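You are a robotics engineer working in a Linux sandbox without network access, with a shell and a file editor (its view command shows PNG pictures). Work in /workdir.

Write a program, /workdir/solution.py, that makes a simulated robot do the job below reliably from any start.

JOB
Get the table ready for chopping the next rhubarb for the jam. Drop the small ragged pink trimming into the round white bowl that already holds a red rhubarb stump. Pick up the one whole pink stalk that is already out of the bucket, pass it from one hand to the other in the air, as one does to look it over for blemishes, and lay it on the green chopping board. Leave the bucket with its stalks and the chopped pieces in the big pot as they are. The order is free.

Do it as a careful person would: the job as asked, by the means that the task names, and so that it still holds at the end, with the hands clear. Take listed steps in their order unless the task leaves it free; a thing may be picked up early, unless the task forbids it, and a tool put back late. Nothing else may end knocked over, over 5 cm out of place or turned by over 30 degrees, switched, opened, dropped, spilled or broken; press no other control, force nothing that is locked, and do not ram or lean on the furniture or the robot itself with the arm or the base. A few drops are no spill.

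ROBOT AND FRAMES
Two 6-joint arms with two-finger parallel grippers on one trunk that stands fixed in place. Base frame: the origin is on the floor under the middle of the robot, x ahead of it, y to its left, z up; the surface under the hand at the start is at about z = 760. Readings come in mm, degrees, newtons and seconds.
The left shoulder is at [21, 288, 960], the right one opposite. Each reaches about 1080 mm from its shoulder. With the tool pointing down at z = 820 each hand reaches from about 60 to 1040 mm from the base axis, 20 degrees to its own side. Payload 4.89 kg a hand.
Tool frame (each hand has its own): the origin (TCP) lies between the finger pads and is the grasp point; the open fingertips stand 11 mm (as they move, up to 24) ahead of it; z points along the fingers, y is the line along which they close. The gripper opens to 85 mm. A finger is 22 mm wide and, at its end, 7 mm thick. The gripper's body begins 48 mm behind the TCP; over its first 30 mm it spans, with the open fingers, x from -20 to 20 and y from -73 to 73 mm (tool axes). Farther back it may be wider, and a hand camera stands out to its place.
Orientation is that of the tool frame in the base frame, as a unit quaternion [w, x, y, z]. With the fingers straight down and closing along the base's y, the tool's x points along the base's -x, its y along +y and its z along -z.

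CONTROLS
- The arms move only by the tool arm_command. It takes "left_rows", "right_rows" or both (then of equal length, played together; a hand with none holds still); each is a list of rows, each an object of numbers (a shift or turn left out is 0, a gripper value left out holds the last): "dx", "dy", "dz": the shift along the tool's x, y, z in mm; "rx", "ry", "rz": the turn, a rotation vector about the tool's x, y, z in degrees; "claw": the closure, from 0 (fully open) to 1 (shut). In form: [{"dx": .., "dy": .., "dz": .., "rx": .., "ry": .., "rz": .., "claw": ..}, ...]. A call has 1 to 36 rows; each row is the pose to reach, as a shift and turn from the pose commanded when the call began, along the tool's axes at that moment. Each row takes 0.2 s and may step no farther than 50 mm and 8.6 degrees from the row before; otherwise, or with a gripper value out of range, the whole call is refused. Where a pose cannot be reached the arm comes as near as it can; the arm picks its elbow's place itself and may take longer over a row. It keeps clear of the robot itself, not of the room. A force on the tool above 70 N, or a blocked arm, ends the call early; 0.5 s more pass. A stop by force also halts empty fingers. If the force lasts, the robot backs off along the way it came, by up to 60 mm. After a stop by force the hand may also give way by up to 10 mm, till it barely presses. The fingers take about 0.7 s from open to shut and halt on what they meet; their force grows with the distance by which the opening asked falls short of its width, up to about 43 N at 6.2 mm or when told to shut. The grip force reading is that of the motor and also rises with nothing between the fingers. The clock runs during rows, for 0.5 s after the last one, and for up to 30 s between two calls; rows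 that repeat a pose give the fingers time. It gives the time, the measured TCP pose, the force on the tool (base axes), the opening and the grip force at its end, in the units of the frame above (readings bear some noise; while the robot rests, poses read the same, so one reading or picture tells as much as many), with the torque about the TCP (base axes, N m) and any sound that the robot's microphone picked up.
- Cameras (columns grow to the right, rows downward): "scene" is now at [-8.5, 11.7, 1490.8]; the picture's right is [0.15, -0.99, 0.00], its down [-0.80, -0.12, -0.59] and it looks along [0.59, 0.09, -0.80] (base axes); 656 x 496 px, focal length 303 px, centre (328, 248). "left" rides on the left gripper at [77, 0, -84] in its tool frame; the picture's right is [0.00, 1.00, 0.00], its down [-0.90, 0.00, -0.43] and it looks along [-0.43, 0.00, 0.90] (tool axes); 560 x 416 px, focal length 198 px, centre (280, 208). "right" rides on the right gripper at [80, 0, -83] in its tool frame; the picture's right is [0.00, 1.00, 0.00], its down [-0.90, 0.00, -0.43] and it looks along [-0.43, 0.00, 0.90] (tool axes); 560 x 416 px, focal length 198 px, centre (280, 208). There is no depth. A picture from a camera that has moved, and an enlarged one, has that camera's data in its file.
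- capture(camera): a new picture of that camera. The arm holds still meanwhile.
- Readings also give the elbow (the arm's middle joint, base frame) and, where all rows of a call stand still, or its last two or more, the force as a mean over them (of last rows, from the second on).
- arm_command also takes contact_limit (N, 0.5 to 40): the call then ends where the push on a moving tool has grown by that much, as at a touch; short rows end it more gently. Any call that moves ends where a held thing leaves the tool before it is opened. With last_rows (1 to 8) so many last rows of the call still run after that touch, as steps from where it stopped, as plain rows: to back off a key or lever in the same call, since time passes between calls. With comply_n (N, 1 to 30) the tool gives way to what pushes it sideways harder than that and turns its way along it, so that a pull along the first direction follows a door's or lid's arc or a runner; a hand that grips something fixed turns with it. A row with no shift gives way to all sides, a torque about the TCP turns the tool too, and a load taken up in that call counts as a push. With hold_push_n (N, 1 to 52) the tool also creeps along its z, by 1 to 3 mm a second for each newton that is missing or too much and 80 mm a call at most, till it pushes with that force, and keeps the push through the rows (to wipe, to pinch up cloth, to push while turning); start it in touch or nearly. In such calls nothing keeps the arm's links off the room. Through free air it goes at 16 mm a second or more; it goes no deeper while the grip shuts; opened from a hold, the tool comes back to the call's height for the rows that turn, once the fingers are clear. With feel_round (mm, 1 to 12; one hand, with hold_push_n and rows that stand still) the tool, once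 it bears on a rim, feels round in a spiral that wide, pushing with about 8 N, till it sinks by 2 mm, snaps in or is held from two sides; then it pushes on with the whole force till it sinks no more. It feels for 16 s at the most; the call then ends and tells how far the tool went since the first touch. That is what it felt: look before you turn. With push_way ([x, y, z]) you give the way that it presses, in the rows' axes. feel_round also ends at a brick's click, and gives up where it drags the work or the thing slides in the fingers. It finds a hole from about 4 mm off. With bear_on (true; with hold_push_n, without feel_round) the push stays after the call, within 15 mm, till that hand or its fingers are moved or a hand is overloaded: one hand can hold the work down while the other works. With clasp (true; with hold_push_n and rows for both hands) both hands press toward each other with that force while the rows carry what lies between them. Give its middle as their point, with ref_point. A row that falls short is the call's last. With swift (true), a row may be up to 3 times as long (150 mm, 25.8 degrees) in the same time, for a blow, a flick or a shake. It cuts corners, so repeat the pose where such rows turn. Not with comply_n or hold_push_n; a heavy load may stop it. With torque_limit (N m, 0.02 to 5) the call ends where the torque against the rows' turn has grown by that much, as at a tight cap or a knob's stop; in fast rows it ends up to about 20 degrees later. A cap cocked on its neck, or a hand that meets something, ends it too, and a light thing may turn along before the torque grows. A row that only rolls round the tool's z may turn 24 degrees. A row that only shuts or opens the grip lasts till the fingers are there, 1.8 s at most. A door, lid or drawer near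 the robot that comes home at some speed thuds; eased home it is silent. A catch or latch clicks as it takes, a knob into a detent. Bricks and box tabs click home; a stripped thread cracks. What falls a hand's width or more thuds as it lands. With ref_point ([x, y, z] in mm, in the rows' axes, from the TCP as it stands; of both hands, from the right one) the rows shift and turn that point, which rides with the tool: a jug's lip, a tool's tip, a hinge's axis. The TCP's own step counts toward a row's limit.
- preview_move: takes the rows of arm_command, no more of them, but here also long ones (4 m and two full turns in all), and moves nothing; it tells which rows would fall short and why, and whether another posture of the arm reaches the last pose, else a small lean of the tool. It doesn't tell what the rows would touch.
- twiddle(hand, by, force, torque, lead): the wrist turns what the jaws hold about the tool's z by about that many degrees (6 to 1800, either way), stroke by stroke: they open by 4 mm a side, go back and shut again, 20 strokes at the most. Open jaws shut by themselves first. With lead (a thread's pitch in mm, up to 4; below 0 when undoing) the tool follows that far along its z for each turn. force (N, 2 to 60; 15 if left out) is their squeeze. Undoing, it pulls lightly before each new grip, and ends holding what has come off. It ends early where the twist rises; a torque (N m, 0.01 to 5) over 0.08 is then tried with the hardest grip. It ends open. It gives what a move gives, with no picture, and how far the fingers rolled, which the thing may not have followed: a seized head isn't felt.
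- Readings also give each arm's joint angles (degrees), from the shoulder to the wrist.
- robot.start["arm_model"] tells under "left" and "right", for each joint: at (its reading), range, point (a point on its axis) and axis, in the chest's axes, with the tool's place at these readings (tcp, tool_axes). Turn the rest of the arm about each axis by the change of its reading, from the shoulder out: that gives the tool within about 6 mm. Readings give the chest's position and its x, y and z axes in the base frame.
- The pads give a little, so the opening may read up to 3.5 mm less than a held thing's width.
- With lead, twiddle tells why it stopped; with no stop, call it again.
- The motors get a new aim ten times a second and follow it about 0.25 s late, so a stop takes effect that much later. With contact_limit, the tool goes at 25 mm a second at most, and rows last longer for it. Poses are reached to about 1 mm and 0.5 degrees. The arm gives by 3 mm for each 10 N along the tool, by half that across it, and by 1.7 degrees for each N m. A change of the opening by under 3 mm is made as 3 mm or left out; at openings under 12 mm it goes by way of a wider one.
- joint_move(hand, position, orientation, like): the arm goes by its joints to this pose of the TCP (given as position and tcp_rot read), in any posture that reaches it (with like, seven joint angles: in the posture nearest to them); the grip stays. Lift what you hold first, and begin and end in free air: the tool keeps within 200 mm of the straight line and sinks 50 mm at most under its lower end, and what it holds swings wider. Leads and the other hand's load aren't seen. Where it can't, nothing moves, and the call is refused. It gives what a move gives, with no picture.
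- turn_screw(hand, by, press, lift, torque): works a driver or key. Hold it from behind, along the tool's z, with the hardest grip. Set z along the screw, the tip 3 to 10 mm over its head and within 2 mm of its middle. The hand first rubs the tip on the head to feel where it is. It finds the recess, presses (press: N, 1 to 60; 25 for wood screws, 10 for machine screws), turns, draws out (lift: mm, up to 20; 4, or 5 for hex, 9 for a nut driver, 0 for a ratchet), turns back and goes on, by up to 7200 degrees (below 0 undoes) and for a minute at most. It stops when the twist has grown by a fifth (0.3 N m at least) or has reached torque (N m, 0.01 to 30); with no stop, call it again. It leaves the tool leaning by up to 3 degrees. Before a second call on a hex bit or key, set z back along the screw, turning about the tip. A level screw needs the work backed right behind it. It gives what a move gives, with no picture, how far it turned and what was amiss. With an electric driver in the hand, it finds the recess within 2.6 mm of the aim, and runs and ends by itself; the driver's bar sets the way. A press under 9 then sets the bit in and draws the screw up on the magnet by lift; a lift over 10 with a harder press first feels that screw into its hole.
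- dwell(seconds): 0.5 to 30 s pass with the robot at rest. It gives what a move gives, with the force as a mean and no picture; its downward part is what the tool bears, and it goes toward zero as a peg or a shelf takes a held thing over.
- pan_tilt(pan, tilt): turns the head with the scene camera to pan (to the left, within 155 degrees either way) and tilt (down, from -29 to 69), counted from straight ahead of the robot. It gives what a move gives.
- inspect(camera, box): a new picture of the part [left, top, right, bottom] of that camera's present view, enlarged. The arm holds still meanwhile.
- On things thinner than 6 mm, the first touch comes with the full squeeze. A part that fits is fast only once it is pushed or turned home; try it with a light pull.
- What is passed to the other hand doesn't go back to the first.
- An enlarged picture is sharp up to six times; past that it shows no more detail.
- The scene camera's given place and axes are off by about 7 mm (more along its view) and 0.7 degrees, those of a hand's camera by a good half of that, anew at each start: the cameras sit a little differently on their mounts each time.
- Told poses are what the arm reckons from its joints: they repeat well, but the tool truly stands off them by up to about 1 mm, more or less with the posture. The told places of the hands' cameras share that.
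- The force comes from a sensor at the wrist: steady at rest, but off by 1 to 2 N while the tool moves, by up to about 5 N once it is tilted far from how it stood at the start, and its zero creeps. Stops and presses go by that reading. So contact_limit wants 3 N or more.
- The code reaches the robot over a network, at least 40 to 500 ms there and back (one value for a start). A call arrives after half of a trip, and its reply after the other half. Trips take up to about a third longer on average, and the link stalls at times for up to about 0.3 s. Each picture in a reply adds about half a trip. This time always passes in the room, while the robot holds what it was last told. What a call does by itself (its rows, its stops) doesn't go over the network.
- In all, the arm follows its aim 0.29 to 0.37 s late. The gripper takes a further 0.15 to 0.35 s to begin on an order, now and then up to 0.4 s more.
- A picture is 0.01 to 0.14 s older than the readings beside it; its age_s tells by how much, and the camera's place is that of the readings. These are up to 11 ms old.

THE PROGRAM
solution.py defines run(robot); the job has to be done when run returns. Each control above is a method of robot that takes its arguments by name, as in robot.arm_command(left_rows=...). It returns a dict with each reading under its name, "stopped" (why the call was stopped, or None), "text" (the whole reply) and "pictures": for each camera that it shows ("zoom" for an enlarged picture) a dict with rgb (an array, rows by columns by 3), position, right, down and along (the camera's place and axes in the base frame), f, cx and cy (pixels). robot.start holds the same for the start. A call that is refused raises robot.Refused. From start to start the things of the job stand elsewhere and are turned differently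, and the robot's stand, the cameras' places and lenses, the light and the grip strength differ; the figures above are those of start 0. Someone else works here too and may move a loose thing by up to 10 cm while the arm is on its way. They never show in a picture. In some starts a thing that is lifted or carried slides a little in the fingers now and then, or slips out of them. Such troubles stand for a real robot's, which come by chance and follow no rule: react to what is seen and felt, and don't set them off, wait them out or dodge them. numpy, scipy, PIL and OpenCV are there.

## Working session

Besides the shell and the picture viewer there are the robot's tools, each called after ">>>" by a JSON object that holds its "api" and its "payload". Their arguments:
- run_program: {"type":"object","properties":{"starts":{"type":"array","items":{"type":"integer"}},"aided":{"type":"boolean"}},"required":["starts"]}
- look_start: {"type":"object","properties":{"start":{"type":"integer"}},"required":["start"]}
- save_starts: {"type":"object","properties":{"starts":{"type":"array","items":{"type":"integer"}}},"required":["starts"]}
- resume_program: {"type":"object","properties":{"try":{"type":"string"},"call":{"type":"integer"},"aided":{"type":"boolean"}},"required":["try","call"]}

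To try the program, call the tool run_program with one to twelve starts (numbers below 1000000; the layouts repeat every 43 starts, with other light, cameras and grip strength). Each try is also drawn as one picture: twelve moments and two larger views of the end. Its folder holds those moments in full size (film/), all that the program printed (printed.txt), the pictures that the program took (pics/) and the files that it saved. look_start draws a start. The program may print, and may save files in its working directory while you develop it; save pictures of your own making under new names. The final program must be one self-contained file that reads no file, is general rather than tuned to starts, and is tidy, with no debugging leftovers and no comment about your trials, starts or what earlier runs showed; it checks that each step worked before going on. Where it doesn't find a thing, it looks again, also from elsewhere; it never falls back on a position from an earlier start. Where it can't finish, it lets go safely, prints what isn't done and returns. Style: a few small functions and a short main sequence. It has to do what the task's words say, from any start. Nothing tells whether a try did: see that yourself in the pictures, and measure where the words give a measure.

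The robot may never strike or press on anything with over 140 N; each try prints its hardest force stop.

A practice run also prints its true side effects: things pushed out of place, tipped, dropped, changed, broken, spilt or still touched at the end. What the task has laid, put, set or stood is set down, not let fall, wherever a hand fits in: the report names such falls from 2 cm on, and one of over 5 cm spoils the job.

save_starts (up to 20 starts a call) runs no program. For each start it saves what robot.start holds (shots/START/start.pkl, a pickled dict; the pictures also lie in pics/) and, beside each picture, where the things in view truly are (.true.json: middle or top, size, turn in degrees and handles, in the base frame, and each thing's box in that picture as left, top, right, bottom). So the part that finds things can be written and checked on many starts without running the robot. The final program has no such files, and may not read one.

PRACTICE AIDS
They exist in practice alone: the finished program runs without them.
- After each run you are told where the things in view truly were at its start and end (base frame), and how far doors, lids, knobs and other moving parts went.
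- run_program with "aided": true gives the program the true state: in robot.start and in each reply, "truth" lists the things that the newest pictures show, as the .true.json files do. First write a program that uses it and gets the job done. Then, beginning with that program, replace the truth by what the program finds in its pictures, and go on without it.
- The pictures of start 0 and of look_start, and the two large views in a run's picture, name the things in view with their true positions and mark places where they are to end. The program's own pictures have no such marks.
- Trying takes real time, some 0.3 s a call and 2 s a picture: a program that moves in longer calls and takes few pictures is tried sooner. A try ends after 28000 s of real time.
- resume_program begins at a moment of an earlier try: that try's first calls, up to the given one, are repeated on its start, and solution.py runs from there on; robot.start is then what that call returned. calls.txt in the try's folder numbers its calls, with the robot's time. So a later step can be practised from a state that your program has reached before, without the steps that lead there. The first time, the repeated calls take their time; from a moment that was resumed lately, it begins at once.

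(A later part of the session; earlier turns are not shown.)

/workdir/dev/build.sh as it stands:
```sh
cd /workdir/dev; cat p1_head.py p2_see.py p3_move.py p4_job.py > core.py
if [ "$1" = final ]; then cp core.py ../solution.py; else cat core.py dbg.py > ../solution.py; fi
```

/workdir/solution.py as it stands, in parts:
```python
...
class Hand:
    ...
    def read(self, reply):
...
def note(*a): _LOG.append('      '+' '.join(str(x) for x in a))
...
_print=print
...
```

```bash
cd /workdir && python dev/brief.py 018; cat runs/018_start215/log.txt | cut -c1-170
```

```text
start129 bucket? T779 lg26.7 T779 rg16.7 p-2.1 lg16.7 T794
start158 bowl? T778 lg27.5 T779 rg16.8 p-6.9 lg16.8 T793 <69 board [374 -129 764] y91 t0>
start201 bowl? T779 lg25.2 F-0 -0 4 T779 rg16.8 p-2.0 lg16.8 T794 <69 board [374 -129 764] y91 t0>
start21 bowl? T780 lg26.4 T780 rg16.8 p2.1 lg16.8 T794
start215 bucket? bowl? T779 lg25.2 T779 rg16.9 p-1.0 lg16.9 T794
start228 T781 lg26.4 T779 rg16.7 p1.9 lg16.4 F-4 1 0 T794
start258 bowl? T779 lg29.2 T779 rg16.8 p-6.9 lg16.8 T794
start30 T779 lg28.9 F-1 -0 4 T779 rg16.6 p-1.7 lg16.6 T793
start301 bowl? T779 lg32.0 T779 rg16.8 p-2.2 lg16.8 T794
start316 T780 lg30.4 F-1 1 4 T778 rg17.2 p1.7 lg16.8 T794 <69 board [424 -229 764] y91 t0>
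start329 bowl? T780 lg28.4 lg26.0 T780 rg16.8 p-4.4 lg16.8 T794
start7 bucket? T780 lg26.8 F1 1 4 T779 rg16.7 p-2.2 lg16.7 T794
1 t3.1 left [401 480 1200] q[-33 -22 0 99 77 90 -78] gap 85.3 F[1 -0 -0] 
3 capture scene <trimming [566 -58 765] y-83 t3> <bowl [710 -130 794] y90 t0> <stalk [354 214 769] y86 t0> <board [374 -129 764] y91 t0>
      find_bucket -> [441 -485 980]
4 capture right
      find_bucket -> None
5 t5.8 right [698 -396 1094] q[-10 18 0 76 94 90 -10] gap 85.3 F[-0 0 -0] feel 
6 t7.7 right [698 -327 1164] q[-4 19 0 64 84 90 -4] gap 85.3 F[-0 0 -0] 
7 t10.2 right [600 -327 1320] q[-4 12 0 50 62 90 -4] gap 85.3 F[0 0 -1] 
8 t13.8 right [251 -250 1320] q[10 -28 0 83 54 90 -20] gap 85.3 F[0 1 0] 
9 capture scene
      find_bucket -> [453 -469 980]
10 capture scene
      find_pot -> [644 175 920]
11 capture scene
      find_bowl -> [687 -120 828]
12 capture scene
      find_trimming -> [562 -59 768] ax -171 pitch 0.0
      plan_trimming -> [562 -59 779] [9 -0 -0] 58.0
13 t19.3 left [453 44 990] q[29 8 0 104 112 90 38] gap 58.3 F[0 0 0] 
14 t21.9 left [563 -58 884] q[32 34 0 85 118 90 42] gap 58.3 F[-0 0 0] 
15 capture left
      find_trimming -> [586 -60 768] ax -171 pitch 0.0
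      find_bowl -> None
      plan_trimming -> [586 -60 779] [9 -0 -0] 58.0
16 t23.9 left [586 -59 824] q[32 40 0 84 124 90 41] gap 58.3 F[-0 0 0] 
17 capture left
      find_trimming -> [585 -60 768] ax -171 pitch 0.0
18 t26.4 left [585 -60 794] q[32 42 0 85 127 90 41] gap 58.3 F[0 0 1] feel 
19 t28.3 left [585 -60 779] q[32 44 0 85 129 90 41] gap 58.3 F[0 0 1] feel stopped in row 6 (left hand): the force on the tool changed by as much as was asked; the comman
20 t29.7 left [585 -60 782] q[32 44 0 85 129 90 41] gap 58.3 F[0 0 0] 
21 t31.4 left [585 -60 784] q[32 43 0 85 128 90 41] gap 25.2 F[0 1 3] 
22 t33.8 left [585 -60 872] q[32 37 0 82 118 90 41] gap 25.2 F[0 0 -0] 
23 t35.5 left [585 -60 920] q[32 34 0 79 113 90 41] gap 25.2 F[0 0 -1] 
      plan_drop -> [721 -116 831] [9 -0 10] 48.0
24 t38.5 left [720 -116 920] q[28 51 0 50 105 81 37] gap 25.2 F[-0 0 -0] 
25 capture left <trimming [698 -115 902] y-87 t4>
      find_bowl -> [717 -124 828]
26 t40.0 left [728 -119 905] q[27 53 0 49 106 81 37] gap 25.2 F[0 0 0] 
27 t44.5 left [728 -119 831] q[27 57 0 53 114 81 37] gap 25.2 F[0 0 0] feel 
28 t46.0 left [728 -119 831] q[27 57 0 53 114 81 37] gap 49.0 F[0 0 0] 
29 t47.8 left [728 -119 920] q[27 52 0 48 105 81 37] gap 49.0 F[0 0 -0] 
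30 capture left <trimming [706 -117 789] y-91 t24>
31 t49.7 left [689 -87 990] q[27 42 0 56 103 81 36] gap 49.0 F[0 0 -0] 
32 t55.4 left [399 480 1199] q[-33 -23 0 100 77 90 -78] gap 85.3 F[0 -0 0] 
#### done: the trimming into the bowl
33 capture scene
      find_bucket -> [476 -470 980]
34 capture scene
      find_pot -> [668 172 920]
35 capture scene
      find_bowl -> [711 -122 828]
36 capture scene
      find_board -> [368 -124 768] ax 91 pitch 0.0
37 capture scene
      find_stalk -> [364 218 772] ax 86 pitch 0.0
      plan_stalk_grip -> [361 173 779] [86 0 0] 58.0
38 t59.9 right [330 100 1320] q[49 18 0 42 60 90 -36] gap 85.3 F[-0 -1 -0] 
39 t63.4 right [344 137 989] q[51 19 0 90 109 90 -35] gap 85.3 F[-1 0 0] 
40 t65.2 right [361 174 920] q[52 28 0 88 116 90 -34] gap 85.3 F[-0 -0 0] 
41 capture right
      find_stalk -> [357 214 772] ax 85 pitch 0.0
      plan_stalk_grip -> [353 169 779] [85 0 0] 58.0
42 t67.3 right [353 169 815] q[52 35 0 95 130 90 -34] gap 58.0 F[-0 0 0] 
43 t70.2 right [353 169 779] q[52 38 0 96 134 90 -34] gap 58.3 F[0 0 1] feel stopped in row 11 (right hand): the force on the tool changed by as much as was asked; the co
44 t71.6 right [353 169 785] q[52 38 0 96 134 90 -34] gap 58.3 F[-0 0 -0] 
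45 t73.3 right [353 169 785] q[52 38 0 96 134 90 -34] gap 16.9 F[-0 0 -0] 
46 t75.5 right [353 169 870] q[52 30 0 93 123 90 -34] gap 16.9 F[-0 0 -1] 
47 t77.2 right [378 169 900] q[50 30 0 89 118 90 -40] gap 16.9 F[-1 0 -2] 
48 t80.1 left [498 334 1025] q[-6 -6 0 114 107 90 -96] gap 58.3 F[0 1 0] 
49 capture left <stalk [379 214 884] y90 t0>
      find_held_stalk -> 212.1 -1.0
      plan_taking -> [379 272 895] [-90 0 15] [20] 55.0 0.0
50 t82.4 left [379 295 981] q[-13 -24 0 133 105 76 -104] gap 58.3 F[0 1 0] 
51 t83.9 left [379 281 929] q[-11 -20 0 139 117 75 -101] gap 58.3 F[0 0 0] 
52 t86.4 left [379 273 896] q[-9 -15 0 142 125 75 -99] gap 58.3 F[0 1 0] feel 
53 t88.0 left [379 273 896] q[-9 -15 0 142 125 75 -100] gap 16.9 F[0 1 0] 
54 t89.5 right [378 169 900] q[50 30 0 89 118 90 -40] gap 48.2 F[-1 0 -0] 
55 t91.2 right [378 169 970] q[50 26 0 83 109 90 -40] gap 48.2 F[-0 0 -0] 
56 t92.6 left [379 273 895] q[-9 -15 0 142 125 75 -100] gap 17.3 F[0 0 1] 
57 t93.9 right [378 169 990] q[50 25 0 82 107 90 -40] gap 48.2 F[-0 -0 -0] 
58 t97.5 right [380 99 1320] q[46 23 0 35 58 90 -44] gap 85.3 F[-1 0 -0] 
59 t101.2 right [250 -250 1320] q[10 -28 0 83 54 90 -20] gap 85.3 F[-0 1 0] 
60 capture scene <stalk [380 214 884] y91 t1>
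      find_board -> [368 -124 768] ax 91 pitch 0.0
      plan_laying -> [400 -72 794] [-122 8 13] 20.0
61 t106.5 left [400 -72 844] q[36 24 0 109 135 75 -85] gap 16.9 F[0 1 -0] 
62 capture scene <stalk [370 -123 834] y59 t1>
      find_board -> [368 -124 768] ax 91 pitch 0.0
63 t108.2 left [400 -72 825] q[36 26 0 110 138 75 -85] gap 16.9 F[-0 1 0] 
64 t111.0 left [400 -72 794] q[36 30 0 111 142 75 -85] gap 16.9 F[0 0 1] feel stopped in row 10 (left hand): the force on the tool changed by as much as was asked; the co
65 t112.8 left [400 -72 794] q[36 30 0 111 142 75 -85] gap 47.9 F[0 0 0] 
66 t114.5 left [412 -53 876] q[34 21 0 109 130 75 -88] gap 47.9 F[-0 0 -1] 
67 t116.6 left [382 -12 990] q[32 6 0 108 114 75 -90] gap 47.9 F[0 0 -0] 
68 t121.6 left [401 479 1202] q[-32 -22 0 99 76 90 -78] gap 85.0 F[1 -0 0] 
69 capture scene <stalk [370 -123 777] y60 t0>
      find_stalk -> [385 -119 772] ax 60 pitch 0.0
70 capture scene
      find_board -> [368 -124 768] ax 91 pitch 0.0
      stalk_on_board -> True
#### done: the stalk onto the board
```

```bash
cd /workdir && cat > dev/inject.py <<'E'


# ======== practice only: lets a held thing go once, to exercise the recovery
import zlib as _z
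_CASES=%s
_cmd=Hand.command
_S={'n':{}, 'done':False}
def _command(self, rows, **o):
    if 'case' not in _S:
        k=_z.crc32(np.asarray(self.robot.start['pictures']['scene']['rgb']).tobytes())
        _S['case']=_CASES[k%%len(_CASES)]; _print('case',_S['case']); note('case',_S['case'])
    side,name,when=_S['case']
    if not _S['done'] and self.holding==name and self.side==side and 'dx' in rows[0]:
        _S['n'][side,name]=_S['n'].get((side,name),0)+1
        if _S['n'][side,name]==when:
            _S['done']=True; h=len(rows)//2; rows=[dict(r) for r in rows]
            rows[max(h-3,0)]['claw']=0.45; 
            while len(rows)<max(h-3,0)+12: rows.append({k:v for k,v in rows[-1].items() if k!='claw'})
            rows[max(h-3,0)+6]['claw']=1.0
            rows=rows[:36]
    return _cmd(self, rows, **o)
Hand.command=_command
E
cat > dev/inj.sh <<'E'
cd /workdir/dev; bash build.sh; python - "$1" <<'P'
import sys
open('../solution.py','a').write(open('inject.py').read() % sys.argv[1])
P
E
bash dev/inj.sh "[('left','trimming',2),('left','trimming',3),('left','trimming',4),('right','stalk',1),('right','stalk',2),('left','stalk',2),('left','stalk',3)]"; python -c "import solution"; tail -22 solution.py
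```

```text
# ======== practice only: lets a held thing go once, to exercise the recovery
import zlib as _z
_CASES=[('left','trimming',2),('left','trimming',3),('left','trimming',4),('right','stalk',1),('right','stalk',2),('left','stalk',2),('left','stalk',3)]
_cmd=Hand.command
_S={'n':{}, 'done':False}
def _command(self, rows, **o):
    if 'case' not in _S:
        k=_z.crc32(np.asarray(self.robot.start['pictures']['scene']['rgb']).tobytes())
        _S['case']=_CASES[k%len(_CASES)]; _print('case',_S['case']); note('case',_S['case'])
    side,name,when=_S['case']
    if not _S['done'] and self.holding==name and self.side==side and 'dx' in rows[0]:
        _S['n'][side,name]=_S['n'].get((side,name),0)+1
        if _S['n'][side,name]==when:
            _S['done']=True; h=len(rows)//2; rows=[dict(r) for r in rows]
            rows[max(h-3,0)]['claw']=0.45; 
            while len(rows)<max(h-3,0)+12: rows.append({k:v for k,v in rows[-1].items() if k!='claw'})
            rows[max(h-3,0)+6]['claw']=1.0
            rows=rows[:36]
    return _cmd(self, rows, **o)
Hand.command=_command
```

>>> {"api": "run_program", "payload": {"starts": [1,2,3,4,6,8,9,10,11,12], "aided": true}}

```text
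start 1: the program ran to its end; ended at 164 s after 87 calls; force stops 0; side effects: none; picture: runs/019_start1/film.png
truly, at the start (base frame, mm): rhubarb trimming middle [561.0, -212.0, 765.0], turned 90.0 degrees; scrap bowl middle [710.0, -180.0, 794.0], turned 90.0 degrees; rhubarb stalk middle [357.0, 192.0, 769.0], turned 122.0 degrees; chopping board middle [374.0, -178.0, 764.0], turned 91.0 degrees; rhubarb stalk middle [402.0, -437.0, 962.0], turned 91.0 degrees; stock pot middle [663.0, 124.0, 840.0], turned 94.0 degrees; rhubarb stalk middle [481.0, -473.0, 1023.0], turned 97.0 degrees; rhubarb stalk middle [388.0, -520.0, 1001.0], turned 152.0 degrees; rhubarb stalk middle [377.0, -511.0, 967.0], turned 109.0 degrees; rhubarb piece middle [593.0, 119.0, 775.0], turned 90.0 degrees; rhubarb stalk middle [461.0, -438.0, 902.0], turned 95.0 degrees; rhubarb piece middle [628.0, 121.0, 775.0], turned 90.0 degrees; rhubarb stalk middle [439.0, -526.0, 996.0], turned 163.0 degrees; rhubarb piece middle [626.0, 156.0, 772.0], turned 90.0 degrees; rhubarb piece middle [630.0, 86.0, 773.0], turned 90.0 degrees; rhubarb piece middle [623.0, 191.0, 772.0], turned 90.0 degrees
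truly, at the end (base frame, mm): rhubarb trimming middle [719.0, -188.0, 795.0], turned 105.0 degrees; scrap bowl middle [710.0, -180.0, 794.0], turned 90.0 degrees; rhubarb stalk middle [361.0, -175.0, 777.0], turned 60.0 degrees; chopping board middle [374.0, -178.0, 764.0], turned 91.0 degrees; sugar tub middle [560.0, 450.0, 833.0], turned 50.0 degrees; rhubarb stalk middle [402.0, -437.0, 962.0], turned 91.0 degrees; rhubarb stalk middle [481.0, -473.0, 1023.0], turned 97.0 degrees; rhubarb stalk middle [387.0, -520.0, 1001.0], turned 152.0 degrees
truly, parts that move: shutter button slides from 0 (shut) to 2 (open) mm: -0 at the start, -0 to -0 on the way, -0 at the end; bucket handle turns from 0 (shut) to 251 (open) degrees: -0 at the start, -0 to -0 on the way, -0 at the end
case ('left', 'trimming', 2)
starting over: the trimming slipped out of the left hand
done: the trimming into the bowl
done: the stalk onto the board

start 2: the program ran to its end; ended at 289 s after 124 calls; force stops 0; side effects: none; picture: runs/019_start2/film.png
truly, at the start (base frame, mm): rhubarb trimming middle [665.0, -115.0, 765.0], turned -88.0 degrees; scrap bowl middle [810.0, -180.0, 794.0], turned 90.0 degrees; rhubarb stalk middle [475.0, 141.0, 769.0], turned -138.0 degrees; chopping board middle [474.0, -179.0, 764.0], turned 91.0 degrees; rhubarb stalk middle [502.0, -437.0, 962.0], turned 91.0 degrees; rhubarb stalk middle [581.0, -473.0, 1023.0], turned 97.0 degrees; rhubarb stalk middle [487.0, -520.0, 1001.0], turned 152.0 degrees; rhubarb stalk middle [477.0, -511.0, 967.0], turned 109.0 degrees; rhubarb stalk middle [596.0, -452.0, 959.0], turned 40.0 degrees; rhubarb stalk middle [561.0, -439.0, 902.0], turned 95.0 degrees; rhubarb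 stalk middle [538.0, -526.0, 996.0], turned 163.0 degrees; rhubarb stalk middle [527.0, -486.0, 901.0], turned 58.0 degrees; stock pot middle [763.0, 124.0, 840.0], turned 94.0 degrees; rhubarb stalk middle [500.0, -552.0, 969.0], turned -155.0 degrees; rhubarb stalk middle [479.0, -566.0, 991.0], turned 134.0 degrees; rhubarb stalk middle [521.0, -546.0, 961.0], turned 115.0 degrees
truly, at the end (base frame, mm): rhubarb trimming middle [816.0, -194.0, 796.0], turned 76.0 degrees; scrap bowl middle [810.0, -180.0, 794.0], turned 90.0 degrees; rhubarb stalk middle [456.0, -182.0, 777.0], turned -122.0 degrees; chopping board middle [474.0, -179.0, 764.0], turned 91.0 degrees
truly, parts that move: shutter button slides from 0 (shut) to 2 (open) mm: -0 at the start, -0 to -0 on the way, -0 at the end; bucket handle turns from 0 (shut) to 251 (open) degrees: -0 at the start, -0 to -0 on the way, -0 at the end
case ('left', 'trimming', 3)
starting over: the trimming slipped out of the left hand
done: the trimming into the bowl
done: the stalk onto the board

start 3: the program ran to its end; ended at 192 s after 88 calls; force stops 0; side effects: none; picture: runs/019_start3/film.png
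truly, at the start (base frame, mm): rhubarb trimming middle [613.0, -94.0, 765.0], turned -24.0 degrees; scrap bowl middle [760.0, -130.0, 794.0], turned 90.0 degrees; rhubarb stalk middle [353.0, 224.0, 769.0], turned 103.0 degrees; chopping board middle [424.0, -129.0, 764.0], turned 91.0 degrees; rhubarb stalk middle [452.0, -387.0, 962.0], turned 91.0 degrees; rhubarb stalk middle [531.0, -423.0, 1023.0], turned 97.0 degrees; rhubarb stalk middle [437.0, -470.0, 1001.0], turned 152.0 degrees; rhubarb stalk middle [546.0, -402.0, 959.0], turned 40.0 degrees; rhubarb stalk middle [427.0, -461.0, 967.0], turned 109.0 degrees; rhubarb stalk middle [488.0, -476.0, 996.0], turned 163.0 degrees; rhubarb stalk middle [511.0, -389.0, 902.0], turned 95.0 degrees; rhubarb stalk middle [477.0, -436.0, 901.0], turned 58.0 degrees; rhubarb stalk middle [577.0, -448.0, 959.0], turned -9.0 degrees; rhubarb stalk middle [471.0, -496.0, 961.0], turned 115.0 degrees; rhubarb stalk middle [450.0, -502.0, 969.0], turned -155.0 degrees; rhubarb stalk middle [429.0, -516.0, 991.0], turned 134.0 degrees
truly, at the end (base frame, mm): rhubarb trimming middle [768.0, -115.0, 791.0], turned 57.0 degrees; scrap bowl middle [760.0, -130.0, 794.0], turned 90.0 degrees; rhubarb stalk middle [404.0, -132.0, 777.0], turned 60.0 degrees; chopping board middle [424.0, -129.0, 764.0], turned 91.0 degrees; rhubarb stalk middle [452.0, -387.0, 962.0], turned 91.0 degrees; rhubarb stalk middle [437.0, -470.0, 1001.0], turned 152.0 degrees; sugar tub middle [610.0, 500.0, 833.0], turned 50.0 degrees; rhubarb stalk middle [531.0, -423.0, 1023.0], turned 97.0 degrees; rhubarb stalk middle [427.0, -461.0, 967.0], turned 109.0 degrees
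truly, parts that move: bucket handle turns from 0 (shut) to 251 (open) degrees: -0 at the start, -0 to -0 on the way, -0 at the end; shutter button slides from 0 (shut) to 2 (open) mm: -0 at the start, -0 to -0 on the way, -0 at the end
case ('left', 'trimming', 4)
starting over: the trimming slipped out of the left hand
done: the trimming into the bowl
done: the stalk onto the board

start 4: the program ran to its end; ended at 199 s after 101 calls; force stops 0; side effects: none; picture: runs/019_start4/film.png
truly, at the start (base frame, mm): rhubarb trimming middle [634.0, -136.0, 765.0], turned 170.0 degrees; scrap bowl middle [760.0, -130.0, 794.0], turned 90.0 degrees; rhubarb stalk middle [331.0, 357.0, 769.0], turned -93.0 degrees; chopping board middle [395.0, 6.0, 764.0], turned 5.0 degrees; rhubarb stalk middle [531.0, -423.0, 1023.0], turned 97.0 degrees; rhubarb stalk middle [546.0, -402.0, 959.0], turned 40.0 degrees; rhubarb stalk middle [577.0, -448.0, 959.0], turned -9.0 degrees; rhubarb stalk middle [452.0, -387.0, 962.0], turned 91.0 degrees; rhubarb stalk middle [590.0, -470.0, 988.0], turned 88.0 degrees; rhubarb stalk middle [511.0, -389.0, 902.0], turned 95.0 degrees; rhubarb stalk middle [589.0, -429.0, 907.0], turned 7.0 degrees; rhubarb stalk middle [488.0, -476.0, 996.0], turned 163.0 degrees; rhubarb stalk middle [568.0, -457.0, 897.0], turned 1.0 degrees; rhubarb stalk middle [615.0, -484.0, 933.0], turned -31.0 degrees; rhubarb stalk middle [521.0, -473.0, 934.0], turned 119.0 degrees; rhubarb stalk middle [547.0, -465.0, 913.0], turned -7.0 degrees
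truly, at the end (base frame, mm): rhubarb trimming middle [776.0, -135.0, 792.0], turned 136.0 degrees; scrap bowl middle [760.0, -130.0, 794.0], turned 90.0 degrees; rhubarb stalk middle [439.0, 73.0, 777.0], turned -142.0 degrees; chopping board middle [433.0, 57.0, 764.0], turned 5.0 degrees; rhubarb stalk middle [452.0, -387.0, 962.0], turned 91.0 degrees; rhubarb stalk middle [437.0, -470.0, 1001.0], turned 152.0 degrees; sugar tub middle [610.0, 500.0, 833.0], turned 50.0 degrees; rhubarb stalk middle [531.0, -423.0, 1023.0], turned 97.0 degrees; rhubarb stalk middle [427.0, -461.0, 967.0], turned 109.0 degrees
truly, parts that move: shutter button slides from 0 (shut) to 2 (open) mm: -0 at the start, -0 to -0 on the way, -0 at the end; bucket handle turns from 0 (shut) to 251 (open) degrees: -0 at the start, -0 to -0 on the way, -0 at the end
case ('right', 'stalk', 1)
done: the trimming into the bowl
starting over: the stalk slipped out of the right hand
done: the stalk onto the board

start 6: the program ran to its end; ended at 177 s after 89 calls; force stops 0; side effects: none; picture: runs/019_start6/film.png
truly, at the start (base frame, mm): rhubarb trimming middle [561.0, -263.0, 765.0], turned 90.0 degrees; scrap bowl middle [710.0, -230.0, 794.0], turned 90.0 degrees; rhubarb stalk middle [325.0, 184.0, 769.0], turned 136.0 degrees; chopping board middle [374.0, -229.0, 764.0], turned 91.0 degrees; rhubarb stalk middle [402.0, -487.0, 962.0], turned 91.0 degrees; rhubarb stalk middle [461.0, -489.0, 902.0], turned 95.0 degrees; rhubarb stalk middle [496.0, -502.0, 959.0], turned 40.0 degrees; rhubarb stalk middle [377.0, -561.0, 967.0], turned 109.0 degrees; rhubarb stalk middle [387.0, -570.0, 1001.0], turned 152.0 degrees; stock pot middle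 [663.0, 74.0, 840.0], turned 94.0 degrees; rhubarb stalk middle [427.0, -536.0, 901.0], turned 58.0 degrees; rhubarb stalk middle [438.0, -576.0, 996.0], turned 163.0 degrees; rhubarb piece middle [628.0, 71.0, 775.0], turned 90.0 degrees; rhubarb stalk middle [471.0, -573.0, 934.0], turned 119.0 degrees; rhubarb stalk middle [527.0, -548.0, 959.0], turned -9.0 degrees; rhubarb stalk middle [373.0, -615.0, 975.0], turned 180.0 degrees
truly, at the end (base frame, mm): rhubarb trimming middle [714.0, -238.0, 797.0], turned 86.0 degrees; scrap bowl middle [710.0, -230.0, 794.0], turned 90.0 degrees; rhubarb stalk middle [370.0, -230.0, 777.0], turned 59.0 degrees; chopping board middle [374.0, -229.0, 764.0], turned 91.0 degrees; sugar tub middle [560.0, 400.0, 833.0], turned 50.0 degrees
truly, parts that move: shutter button slides from 0 (shut) to 2 (open) mm: -0 at the start, -0 to -0 on the way, -0 at the end; bucket handle turns from 0 (shut) to 251 (open) degrees: -0 at the start, -0 to -0 on the way, -0 at the end
case ('right', 'stalk', 2)
done: the trimming into the bowl
starting over: the stalk slipped out of the right hand
done: the stalk onto the board

start 8: the program ran to its end; ended at 186 s after 88 calls; force stops 0; side effects: none; picture: runs/019_start8/film.png
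truly, at the start (base frame, mm): rhubarb trimming middle [661.0, -263.0, 765.0], turned 90.0 degrees; scrap bowl middle [810.0, -230.0, 794.0], turned 90.0 degrees; rhubarb stalk middle [425.0, 235.0, 769.0], turned 114.0 degrees; chopping board middle [474.0, -229.0, 764.0], turned 91.0 degrees; rhubarb stalk middle [502.0, -487.0, 962.0], turned 91.0 degrees; rhubarb stalk middle [581.0, -523.0, 1023.0], turned 97.0 degrees; rhubarb stalk middle [477.0, -561.0, 967.0], turned 109.0 degrees; rhubarb stalk middle [487.0, -570.0, 1001.0], turned 152.0 degrees; rhubarb stalk middle [596.0, -502.0, 959.0], turned 40.0 degrees; rhubarb stalk middle [561.0, -489.0, 902.0], turned 95.0 degrees; rhubarb stalk middle [527.0, -536.0, 901.0], turned 58.0 degrees; rhubarb stalk middle [538.0, -576.0, 996.0], turned 163.0 degrees; stock pot middle [763.0, 74.0, 840.0], turned 94.0 degrees; rhubarb stalk middle [500.0, -602.0, 969.0], turned -155.0 degrees; rhubarb stalk middle [521.0, -596.0, 961.0], turned 115.0 degrees; rhubarb stalk middle [473.0, -615.0, 975.0], turned 180.0 degrees
truly, at the end (base frame, mm): rhubarb trimming middle [815.0, -239.0, 797.0], turned 88.0 degrees; scrap bowl middle [810.0, -230.0, 794.0], turned 90.0 degrees; rhubarb stalk middle [466.0, -229.0, 777.0], turned 60.0 degrees; chopping board middle [474.0, -229.0, 764.0], turned 91.0 degrees
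truly, parts that move: shutter button slides from 0 (shut) to 2 (open) mm: -0 at the start, -0 to -0 on the way, -0 at the end; bucket handle turns from 0 (shut) to 251 (open) degrees: -0 at the start, -0 to -0 on the way, -0 at the end
case ('right', 'stalk', 1)
done: the trimming into the bowl
starting over: the stalk slipped out of the right hand
done: the stalk onto the board

start 9: the program ran to its end; ended at 227 s after 105 calls; force stops 0; side effects: none; picture: runs/019_start9/film.png
truly, at the start (base frame, mm): rhubarb trimming middle [675.0, -144.0, 765.0], turned -13.0 degrees; scrap bowl middle [810.0, -180.0, 794.0], turned 90.0 degrees; rhubarb stalk middle [443.0, 209.0, 769.0], turned -126.0 degrees; chopping board middle [474.0, -179.0, 764.0], turned 91.0 degrees; rhubarb stalk middle [502.0, -437.0, 962.0], turned 91.0 degrees; rhubarb stalk middle [581.0, -473.0, 1023.0], turned 97.0 degrees; rhubarb stalk middle [487.0, -520.0, 1001.0], turned 152.0 degrees; rhubarb stalk middle [477.0, -511.0, 967.0], turned 109.0 degrees; rhubarb stalk middle [596.0, -452.0, 959.0], turned 40.0 degrees; rhubarb stalk middle [561.0, -439.0, 902.0], turned 95.0 degrees; rhubarb stalk middle [538.0, -526.0, 996.0], turned 163.0 degrees; rhubarb stalk middle [527.0, -486.0, 901.0], turned 58.0 degrees; rhubarb stalk middle [500.0, -552.0, 969.0], turned -155.0 degrees; rhubarb stalk middle [521.0, -546.0, 961.0], turned 115.0 degrees; rhubarb stalk middle [479.0, -566.0, 991.0], turned 134.0 degrees; rhubarb stalk middle [473.0, -565.0, 975.0], turned 180.0 degrees
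truly, at the end (base frame, mm): rhubarb trimming middle [803.0, -178.0, 788.0], turned -57.0 degrees; scrap bowl middle [810.0, -180.0, 794.0], turned 90.0 degrees; rhubarb stalk middle [463.0, -177.0, 777.0], turned -121.0 degrees; chopping board middle [474.0, -179.0, 764.0], turned 91.0 degrees
truly, parts that move: shutter button slides from 0 (shut) to 2 (open) mm: -0 at the start, -0 to -0 on the way, -0 at the end; bucket handle turns from 0 (shut) to 251 (open) degrees: -0 at the start, -0 to -0 on the way, -0 at the end
case ('right', 'stalk', 1)
done: the trimming into the bowl
starting over: the stalk slipped out of the right hand
done: the stalk onto the board

start 10: the program ran to its end; ended at 188 s after 87 calls; force stops 0; side effects: none; picture: runs/019_start10/film.png
truly, at the start (base frame, mm): rhubarb trimming middle [561.0, -212.0, 765.0], turned 90.0 degrees; scrap bowl middle [710.0, -180.0, 794.0], turned 90.0 degrees; rhubarb stalk middle [319.0, 182.0, 769.0], turned 44.0 degrees; chopping board middle [374.0, -178.0, 764.0], turned 91.0 degrees; rhubarb stalk middle [481.0, -473.0, 1023.0], turned 97.0 degrees; rhubarb stalk middle [496.0, -452.0, 959.0], turned 40.0 degrees; rhubarb stalk middle [527.0, -498.0, 959.0], turned -9.0 degrees; rhubarb stalk middle [540.0, -520.0, 988.0], turned 88.0 degrees; rhubarb stalk middle [539.0, -479.0, 907.0], turned 7.0 degrees; rhubarb stalk middle [402.0, -437.0, 962.0], turned 91.0 degrees; rhubarb stalk middle [565.0, -534.0, 933.0], turned -31.0 degrees; rhubarb stalk middle [461.0, -438.0, 902.0], turned 95.0 degrees; rhubarb stalk middle [439.0, -526.0, 996.0], turned 163.0 degrees; rhubarb stalk middle [519.0, -506.0, 897.0], turned 1.0 degrees; rhubarb stalk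 middle [497.0, -515.0, 913.0], turned -7.0 degrees; rhubarb stalk middle [472.0, -522.0, 934.0], turned 119.0 degrees
truly, at the end (base frame, mm): rhubarb trimming middle [715.0, -185.0, 795.0], turned 72.0 degrees; scrap bowl middle [710.0, -180.0, 794.0], turned 90.0 degrees; rhubarb stalk middle [362.0, -179.0, 777.0], turned 60.0 degrees; chopping board middle [374.0, -179.0, 764.0], turned 91.0 degrees; sugar tub middle [560.0, 450.0, 833.0], turned 50.0 degrees; rhubarb stalk middle [402.0, -437.0, 962.0], turned 91.0 degrees; rhubarb stalk middle [481.0, -473.0, 1023.0], turned 97.0 degrees; rhubarb stalk middle [387.0, -520.0, 1001.0], turned 152.0 degrees
truly, parts that move: shutter button slides from 0 (shut) to 2 (open) mm: -0 at the start, -0 to -0 on the way, -0 at the end; bucket handle turns from 0 (shut) to 251 (open) degrees: -0 at the start, -0 to -0 on the way, -0 at the end
case ('left', 'trimming', 2)
starting over: the trimming slipped out of the left hand
done: the trimming into the bowl
done: the stalk onto the board

start 11: the program ran to its end; ended at 167 s after 89 calls; force stops 0; side effects: rhubarb stalk was let fall 5 cm into its place; picture: runs/019_start11/film.png
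truly, at the start (base frame, mm): rhubarb trimming middle [611.0, -262.0, 765.0], turned 90.0 degrees; scrap bowl middle [760.0, -230.0, 794.0], turned 90.0 degrees; rhubarb stalk middle [385.0, 139.0, 769.0], turned 118.0 degrees; chopping board middle [424.0, -228.0, 764.0], turned 91.0 degrees; rhubarb stalk middle [452.0, -487.0, 962.0], turned 91.0 degrees; rhubarb stalk middle [427.0, -561.0, 967.0], turned 109.0 degrees; rhubarb stalk middle [438.0, -570.0, 1001.0], turned 152.0 degrees; rhubarb stalk middle [531.0, -523.0, 1023.0], turned 97.0 degrees; rhubarb stalk middle [511.0, -488.0, 902.0], turned 95.0 degrees; rhubarb stalk middle [546.0, -502.0, 959.0], turned 40.0 degrees; rhubarb stalk middle [477.0, -536.0, 901.0], turned 58.0 degrees; rhubarb stalk middle [489.0, -576.0, 996.0], turned 163.0 degrees; rhubarb stalk middle [450.0, -602.0, 969.0], turned -155.0 degrees; rhubarb stalk middle [471.0, -596.0, 961.0], turned 115.0 degrees; rhubarb stalk middle [429.0, -616.0, 991.0], turned 134.0 degrees; rhubarb stalk middle [423.0, -615.0, 975.0], turned 180.0 degrees
truly, at the end (base frame, mm): rhubarb trimming middle [766.0, -238.0, 796.0], turned 92.0 degrees; scrap bowl middle [760.0, -230.0, 794.0], turned 90.0 degrees; rhubarb stalk middle [423.0, -221.0, 777.0], turned 59.0 degrees; chopping board middle [424.0, -228.0, 764.0], turned 91.0 degrees; sugar tub middle [610.0, 400.0, 833.0], turned 50.0 degrees
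truly, parts that move: shutter button slides from 0 (shut) to 2 (open) mm: -0 at the start, -0 to -0 on the way, -0 at the end; bucket handle turns from 0 (shut) to 251 (open) degrees: -0 at the start, -0 to -0 on the way, -0 at the end
case ('left', 'stalk', 3)
done: the trimming into the bowl
starting over: the stalk slipped out of the left hand
done: the stalk onto the board

start 12: the program ran to its end; ended at 179 s after 87 calls; force stops 0; side effects: none; picture: runs/019_start12/film.png
truly, at the start (base frame, mm): rhubarb trimming middle [619.0, -126.0, 765.0], turned 97.0 degrees; scrap bowl middle [760.0, -130.0, 794.0], turned 90.0 degrees; rhubarb stalk middle [376.0, 238.0, 769.0], turned 65.0 degrees; chopping board middle [424.0, -129.0, 764.0], turned 91.0 degrees; rhubarb stalk middle [452.0, -387.0, 962.0], turned 91.0 degrees; rhubarb stalk middle [427.0, -461.0, 967.0], turned 109.0 degrees; rhubarb stalk middle [437.0, -470.0, 1001.0], turned 152.0 degrees; rhubarb stalk middle [531.0, -423.0, 1023.0], turned 97.0 degrees; rhubarb stalk middle [511.0, -389.0, 902.0], turned 95.0 degrees; rhubarb stalk middle [546.0, -402.0, 959.0], turned 40.0 degrees; rhubarb stalk middle [477.0, -436.0, 901.0], turned 58.0 degrees; rhubarb stalk middle [488.0, -476.0, 996.0], turned 163.0 degrees; stock pot middle [713.0, 174.0, 840.0], turned 94.0 degrees; rhubarb stalk middle [450.0, -502.0, 969.0], turned -155.0 degrees; rhubarb stalk middle [471.0, -496.0, 961.0], turned 115.0 degrees; rhubarb stalk middle [423.0, -515.0, 975.0], turned 180.0 degrees
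truly, at the end (base frame, mm): rhubarb trimming middle [766.0, -139.0, 796.0], turned 96.0 degrees; scrap bowl middle [760.0, -130.0, 794.0], turned 90.0 degrees; rhubarb stalk middle [418.0, -121.0, 777.0], turned 59.0 degrees; chopping board middle [424.0, -129.0, 764.0], turned 91.0 degrees; rhubarb stalk middle [452.0, -387.0, 962.0], turned 91.0 degrees; rhubarb stalk middle [437.0, -470.0, 1001.0], turned 152.0 degrees; sugar tub middle [610.0, 500.0, 833.0], turned 50.0 degrees; rhubarb stalk middle [531.0, -423.0, 1023.0], turned 97.0 degrees; rhubarb stalk middle [427.0, -461.0, 967.0], turned 109.0 degrees
truly, parts that move: shutter button slides from 0 (shut) to 2 (open) mm: -0 at the start, -0 to -0 on the way, -0 at the end; bucket handle turns from 0 (shut) to 251 (open) degrees: -0 at the start, -0 to -0 on the way, -0 at the end
case ('left', 'stalk', 2)
done: the trimming into the bowl
starting over: the stalk slipped out of the left hand
done: the stalk onto the board
```

```bash
cd /workdir && python dev/brief.py 019; sed -n '20,130p' runs/019_start2/log.txt | cut -c1-150
```

```text
start1 bowl? T780 lg28.0 lg0.0 starting over: the trimming slipped out of the left hand bowl? T780 lg28.4 T780 rg17.2 p-0.8 lg16.8 T794
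start10 bowl? T780 lg27.2 lg0.0 starting over: the trimming slipped out of the left hand bowl? T779 lg26.9 T779 rg16.8 p-1.2 lg16.8 T794 <86 board [374 -179 764] y91 t0>
start11 bowl? T780 lg31.7 T779 rg16.9 p-1.6 lg16.9 lg0.0 starting over: the stalk slipped out of the left hand T790 lg16.9 T794
start12 bowl? T780 lg29.2 T780 rg16.7 p-0.7 lg16.7 lg0.0 starting over: the stalk slipped out of the left hand T782 lg16.7 T794
start2 bowl? T780 lg27.1 lg0.0 starting over: the trimming slipped out of the left hand lg0.0 bowl? T791 F3 -2 6 lg0.0 bowl? T790 F3 -1 6 lg0.0 bowl? T792 F3 -1 4 T781 lg26.9 T780 rg16.8 p1.7 lg16.8 T795
start3 lg0.0 bowl? T785 F4 -0 6 bowl? T780 lg24.8 lg0.0 starting over: the trimming slipped out of the left hand trimming? T780 rg16.8 p-1.0 lg16.8 T794
start4 lg0.0 T785 F5 0 6 <29 board [433 57 764] y5 t0> T780 lg26.8 T779 rg17.2 rg0.0 starting over: the stalk slipped out of the right hand T780 rg16.7 p2.3 lg16.7 T794
start6 bucket? bowl? T780 lg28.4 T779 rg16.8 rg0.0 starting over: the stalk slipped out of the right hand T779 rg16.8 p0.0 lg17.2 T794
start8 bowl? T780 lg30.0 T780 rg16.7 rg0.0 starting over: the stalk slipped out of the right hand T780 rg16.7 p-2.5 lg16.7 T794
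start9 lg0.0 bowl? trimming? T785 F4 0 5 T779 lg25.7 T779 rg16.7 rg0.0 starting over: the stalk slipped out of the right hand T779 rg16.7 p1.2 lg16.7 T794
13 t26.5 left [562 -32 990] q[30 26 0 80 106 90 33] gap 58.4 F[0 0 0] 
14 t29.3 left [676 -130 884] q[32 52 0 52 104 90 36] gap 58.4 F[-0 -0 -0] 
15 capture left
      find_trimming -> [678 -128 768] ax -177 pitch 0.0
      find_bowl -> None
      plan_trimming -> [678 -128 779] [3 -0 -0] 58.0
16 t32.2 left [678 -127 825] q[32 55 0 55 110 90 35] gap 58.4 F[0 -0 0] 
17 capture left
      find_trimming -> [678 -128 768] ax -174 pitch 0.0
18 t35.3 left [679 -128 794] q[32 57 0 56 113 90 35] gap 58.4 F[-0 0 0] feel 
19 t37.6 left [679 -128 780] q[32 58 0 57 114 90 35] gap 58.4 F[0 1 1] feel stopped in row 6 (left hand): the force on the tool changed by as much as 
20 t39.2 left [679 -128 783] q[32 58 0 57 114 90 35] gap 58.4 F[0 0 -1] 
21 t41.3 left [679 -128 784] q[32 58 0 57 114 90 35] gap 27.1 F[-1 1 2] 
22 t44.0 left [678 -128 873] q[32 53 0 53 105 90 35] gap 27.1 F[-0 0 -0] 
23 t46.0 left [678 -128 920] q[32 51 0 49 100 90 35] gap 27.1 F[0 0 -1] 
      plan_drop -> [817 -181 834] [3 -19 16] 48.0
24 t50.0 left [817 -181 920] q[30 62 0 37 123 86 33] gap 0.0 F[-1 2 -1] 
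#### starting over: the trimming slipped out of the left hand
25 t52.0 left [778 -150 990] q[29 50 0 49 124 86 33] gap 0.0 F[-0 1 -1] 
26 t58.7 left [400 480 1199] q[-33 -22 0 100 77 90 -78] gap 85.1 F[0 -0 0] 
27 capture scene <trimming [727 -149 765] y2 t3>
      find_bucket -> [545 -566 980]
28 capture scene
      find_pot -> [764 115 920]
29 capture scene
      find_bowl -> [813 -186 828]
30 capture scene
      find_trimming -> [735 -140 768] ax -75 pitch 0.0
      plan_trimming -> [730 -152 787] [-45 -20 0] 0.0
31 t67.0 left [615 -53 987] q[34 28 0 85 129 101 -13] gap 0.0 F[-1 1 -1] 
32 t69.6 left [694 -152 885] q[36 50 0 62 129 102 -10] gap 0.0 F[-1 0 -1] 
33 capture left
      find_trimming -> [730 -137 768] ax -90 pitch 0.0
      find_bowl -> None
      plan_trimming -> [722 -149 787] [-45 -20 0] 0.0
34 t72.1 left [707 -149 828] q[36 54 0 63 134 101 -11] gap 0.0 F[-1 1 -0] 
35 capture left
      find_trimming -> [729 -136 768] ax -75 pitch 0.0
36 t75.3 left [716 -149 800] q[35 57 0 62 136 101 -12] gap 0.0 F[0 0 -1] feel 
37 t77.3 left [719 -148 791] q[35 58 0 62 136 101 -12] gap 0.0 F[-0 0 -0] feel stopped in row 5 (left hand): the force on the tool changed by as much 
38 t81.7 left [675 -127 787] q[36 53 0 74 144 101 -11] gap 0.0 F[3 -2 6] 
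39 t83.9 left [641 -126 870] q[37 44 0 77 137 102 -10] gap 0.0 F[-0 0 -1] 
40 t86.3 left [605 -92 990] q[37 30 0 80 127 102 -10] gap 0.0 F[-1 0 -1] 
41 t92.3 left [398 478 1200] q[-33 -23 0 100 77 90 -78] gap 84.9 F[-0 -0 -0] 
42 capture scene <trimming [729 -149 765] y1 t3>
      find_trimming -> [733 -137 768] ax -78 pitch 0.0
      plan_trimming -> [727 -148 787] [-45 -20 0] 0.0
43 t98.7 left [612 -50 990] q[33 27 0 85 129 101 -13] gap 0.0 F[-1 1 -1] 
44 t101.3 left [690 -150 885] q[36 49 0 64 129 102 -11] gap 0.0 F[-0 1 -0] 
45 capture left
      find_trimming -> [732 -137 768] ax -93 pitch 0.0
      find_bowl -> None
      plan_trimming -> [724 -149 787] [-45 -20 0] 0.0
46 t103.8 left [708 -148 829] q[35 54 0 63 134 101 -11] gap 0.0 F[-1 0 -1] 
47 capture left
      find_trimming -> [731 -136 768] ax -75 pitch 0.0
48 t107.0 left [718 -149 800] q[35 57 0 62 136 101 -12] gap 0.0 F[-1 0 -1] feel 
49 t109.0 left [720 -148 790] q[35 58 0 62 137 101 -12] gap 0.0 F[-0 0 -0] feel stopped in row 5 (left hand): the force on the tool changed by as much
50 t113.3 left [677 -126 787] q[36 53 0 74 144 101 -11] gap 0.0 F[3 -1 6] 
51 t115.6 left [643 -126 870] q[37 44 0 77 137 102 -10] gap 0.0 F[-1 0 -1] 
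52 t118.0 left [606 -92 990] q[37 30 0 81 127 102 -10] gap 0.0 F[-1 0 -1] 
53 t123.8 left [397 479 1200] q[-33 -23 0 100 77 90 -78] gap 85.1 F[0 -0 -0] 
54 capture scene <trimming [731 -149 765] y1 t3>
      find_trimming -> [734 -138 768] ax -78 pitch 0.0
      plan_trimming -> [729 -150 787] [0 -20 0] 0.0
55 t130.4 left [616 -52 992] q[33 28 0 84 129 101 32] gap 0.0 F[-1 1 -1] 
56 t133.0 left [693 -150 885] q[36 50 0 63 129 102 35] gap 0.0 F[-0 1 -1] 
57 capture left
      find_trimming -> [739 -141 768] ax -90 pitch 0.0
      find_bowl -> None
      plan_trimming -> [731 -153 787] [0 -20 0] 0.0
58 t135.9 left [715 -153 829] q[36 56 0 60 133 101 34] gap 0.0 F[-1 1 -1] 
59 capture left
      find_trimming -> [740 -141 768] ax -90 pitch 0.0
60 t139.0 left [727 -153 800] q[35 59 0 59 134 101 33] gap 0.0 F[-1 0 -1] feel 
61 t140.9 left [730 -154 792] q[35 60 0 58 135 101 33] gap 0.0 F[-0 0 -1] feel stopped in row 5 (left hand): the force on the tool changed by as much 
62 t145.1 left [686 -131 791] q[35 54 0 71 142 101 34] gap 0.0 F[3 -1 4] 
63 t147.2 left [654 -131 870] q[37 45 0 74 136 102 35] gap 0.0 F[-0 0 -1] 
64 t149.7 left [618 -96 990] q[36 32 0 78 126 102 34] gap 0.0 F[-0 0 -1] 
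65 t155.5 left [402 480 1200] q[-33 -22 0 99 77 90 -78] gap 85.1 F[-0 -0 0] 
66 capture scene <trimming [685 -134 765] y22 t3>
      find_trimming -> [686 -123 768] ax -63 pitch 0.0
      plan_trimming -> [688 -126 781] [-63 5 -9] 58.0
67 t161.9 left [574 -29 990] q[32 32 0 69 93 95 -31] gap 58.4 F[-1 -0 0] 
68 t164.7 left [696 -142 884] q[34 66 0 24 81 95 -29] gap 58.4 F[-0 -0 0] 
69 capture left
      find_trimming -> [684 -120 768] ax -66 pitch 0.0
      find_bowl -> [802 -180 828]
      plan_trimming -> [685 -122 780] [-54 3 -4] 58.0
70 t167.6 left [687 -125 826] q[32 59 0 47 101 92 -22] gap 58.4 F[0 -0 0] 
71 capture left
      find_trimming -> [683 -120 768] ax -63 pitch 0.0
72 t170.9 left [686 -122 794] q[32 60 0 49 105 92 -22] gap 58.4 F[-0 0 0] feel 
73 t173.0 left [684 -122 781] q[32 60 0 50 106 92 -22] gap 58.4 F[0 -0 2] feel stopped in row 6 (left hand): the force on the tool changed by as much 
74 t174.8 left [684 -121 784] q[32 60 0 50 106 92 -22] gap 58.4 F[0 -0 0] 
75 t177.4 left [684 -121 785] q[32 60 0 50 106 92 -22] gap 26.9 F[-1 -0 3] 
76 t180.1 left [688 -128 873] q[32 57 0 43 95 92 -22] gap 26.9 F[0 -0 0] 
77 t182.2 left [689 -128 920] q[32 56 0 38 90 92 -22] gap 26.9 F[-0 -0 -0] 
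      plan_drop -> [788 -173 827] [-9 -16 13] 48.0
78 t186.5 left [788 -173 920] q[30 59 0 40 120 87 22] gap 26.9 F[0 1 -1] 
79 capture left <trimming [804 -188 909] y69 t27>
      find_bowl -> [811 -185 828]
80 t189.1 left [797 -178 904] q[30 62 0 38 119 87 22] gap 26.9 F[0 1 -1] 
81 t194.2 left [797 -178 827] q[30 66 0 42 127 87 22] gap 26.9 F[1 1 -0] feel 
82 t195.8 left [797 -178 827] q[30 66 0 42 127 87 22] gap 48.1 F[1 1 -0] 
83 t198.0 left [796 -178 920] q[30 61 0 36 117 87 22] gap 48.1 F[0 1 -1] 
84 capture left <trimming [816 -194 796] y76 t17>
85 t200.7 left [758 -147 990] q[30 50 0 48 118 87 21] gap 48.1 F[0 1 -1] 
86 t207.4 left [402 480 1203] q[-33 -22 0 99 77 90 -78] gap 85.1 F[0 -0 0] 
#### done: the trimming into the bowl
87 capture scene
```

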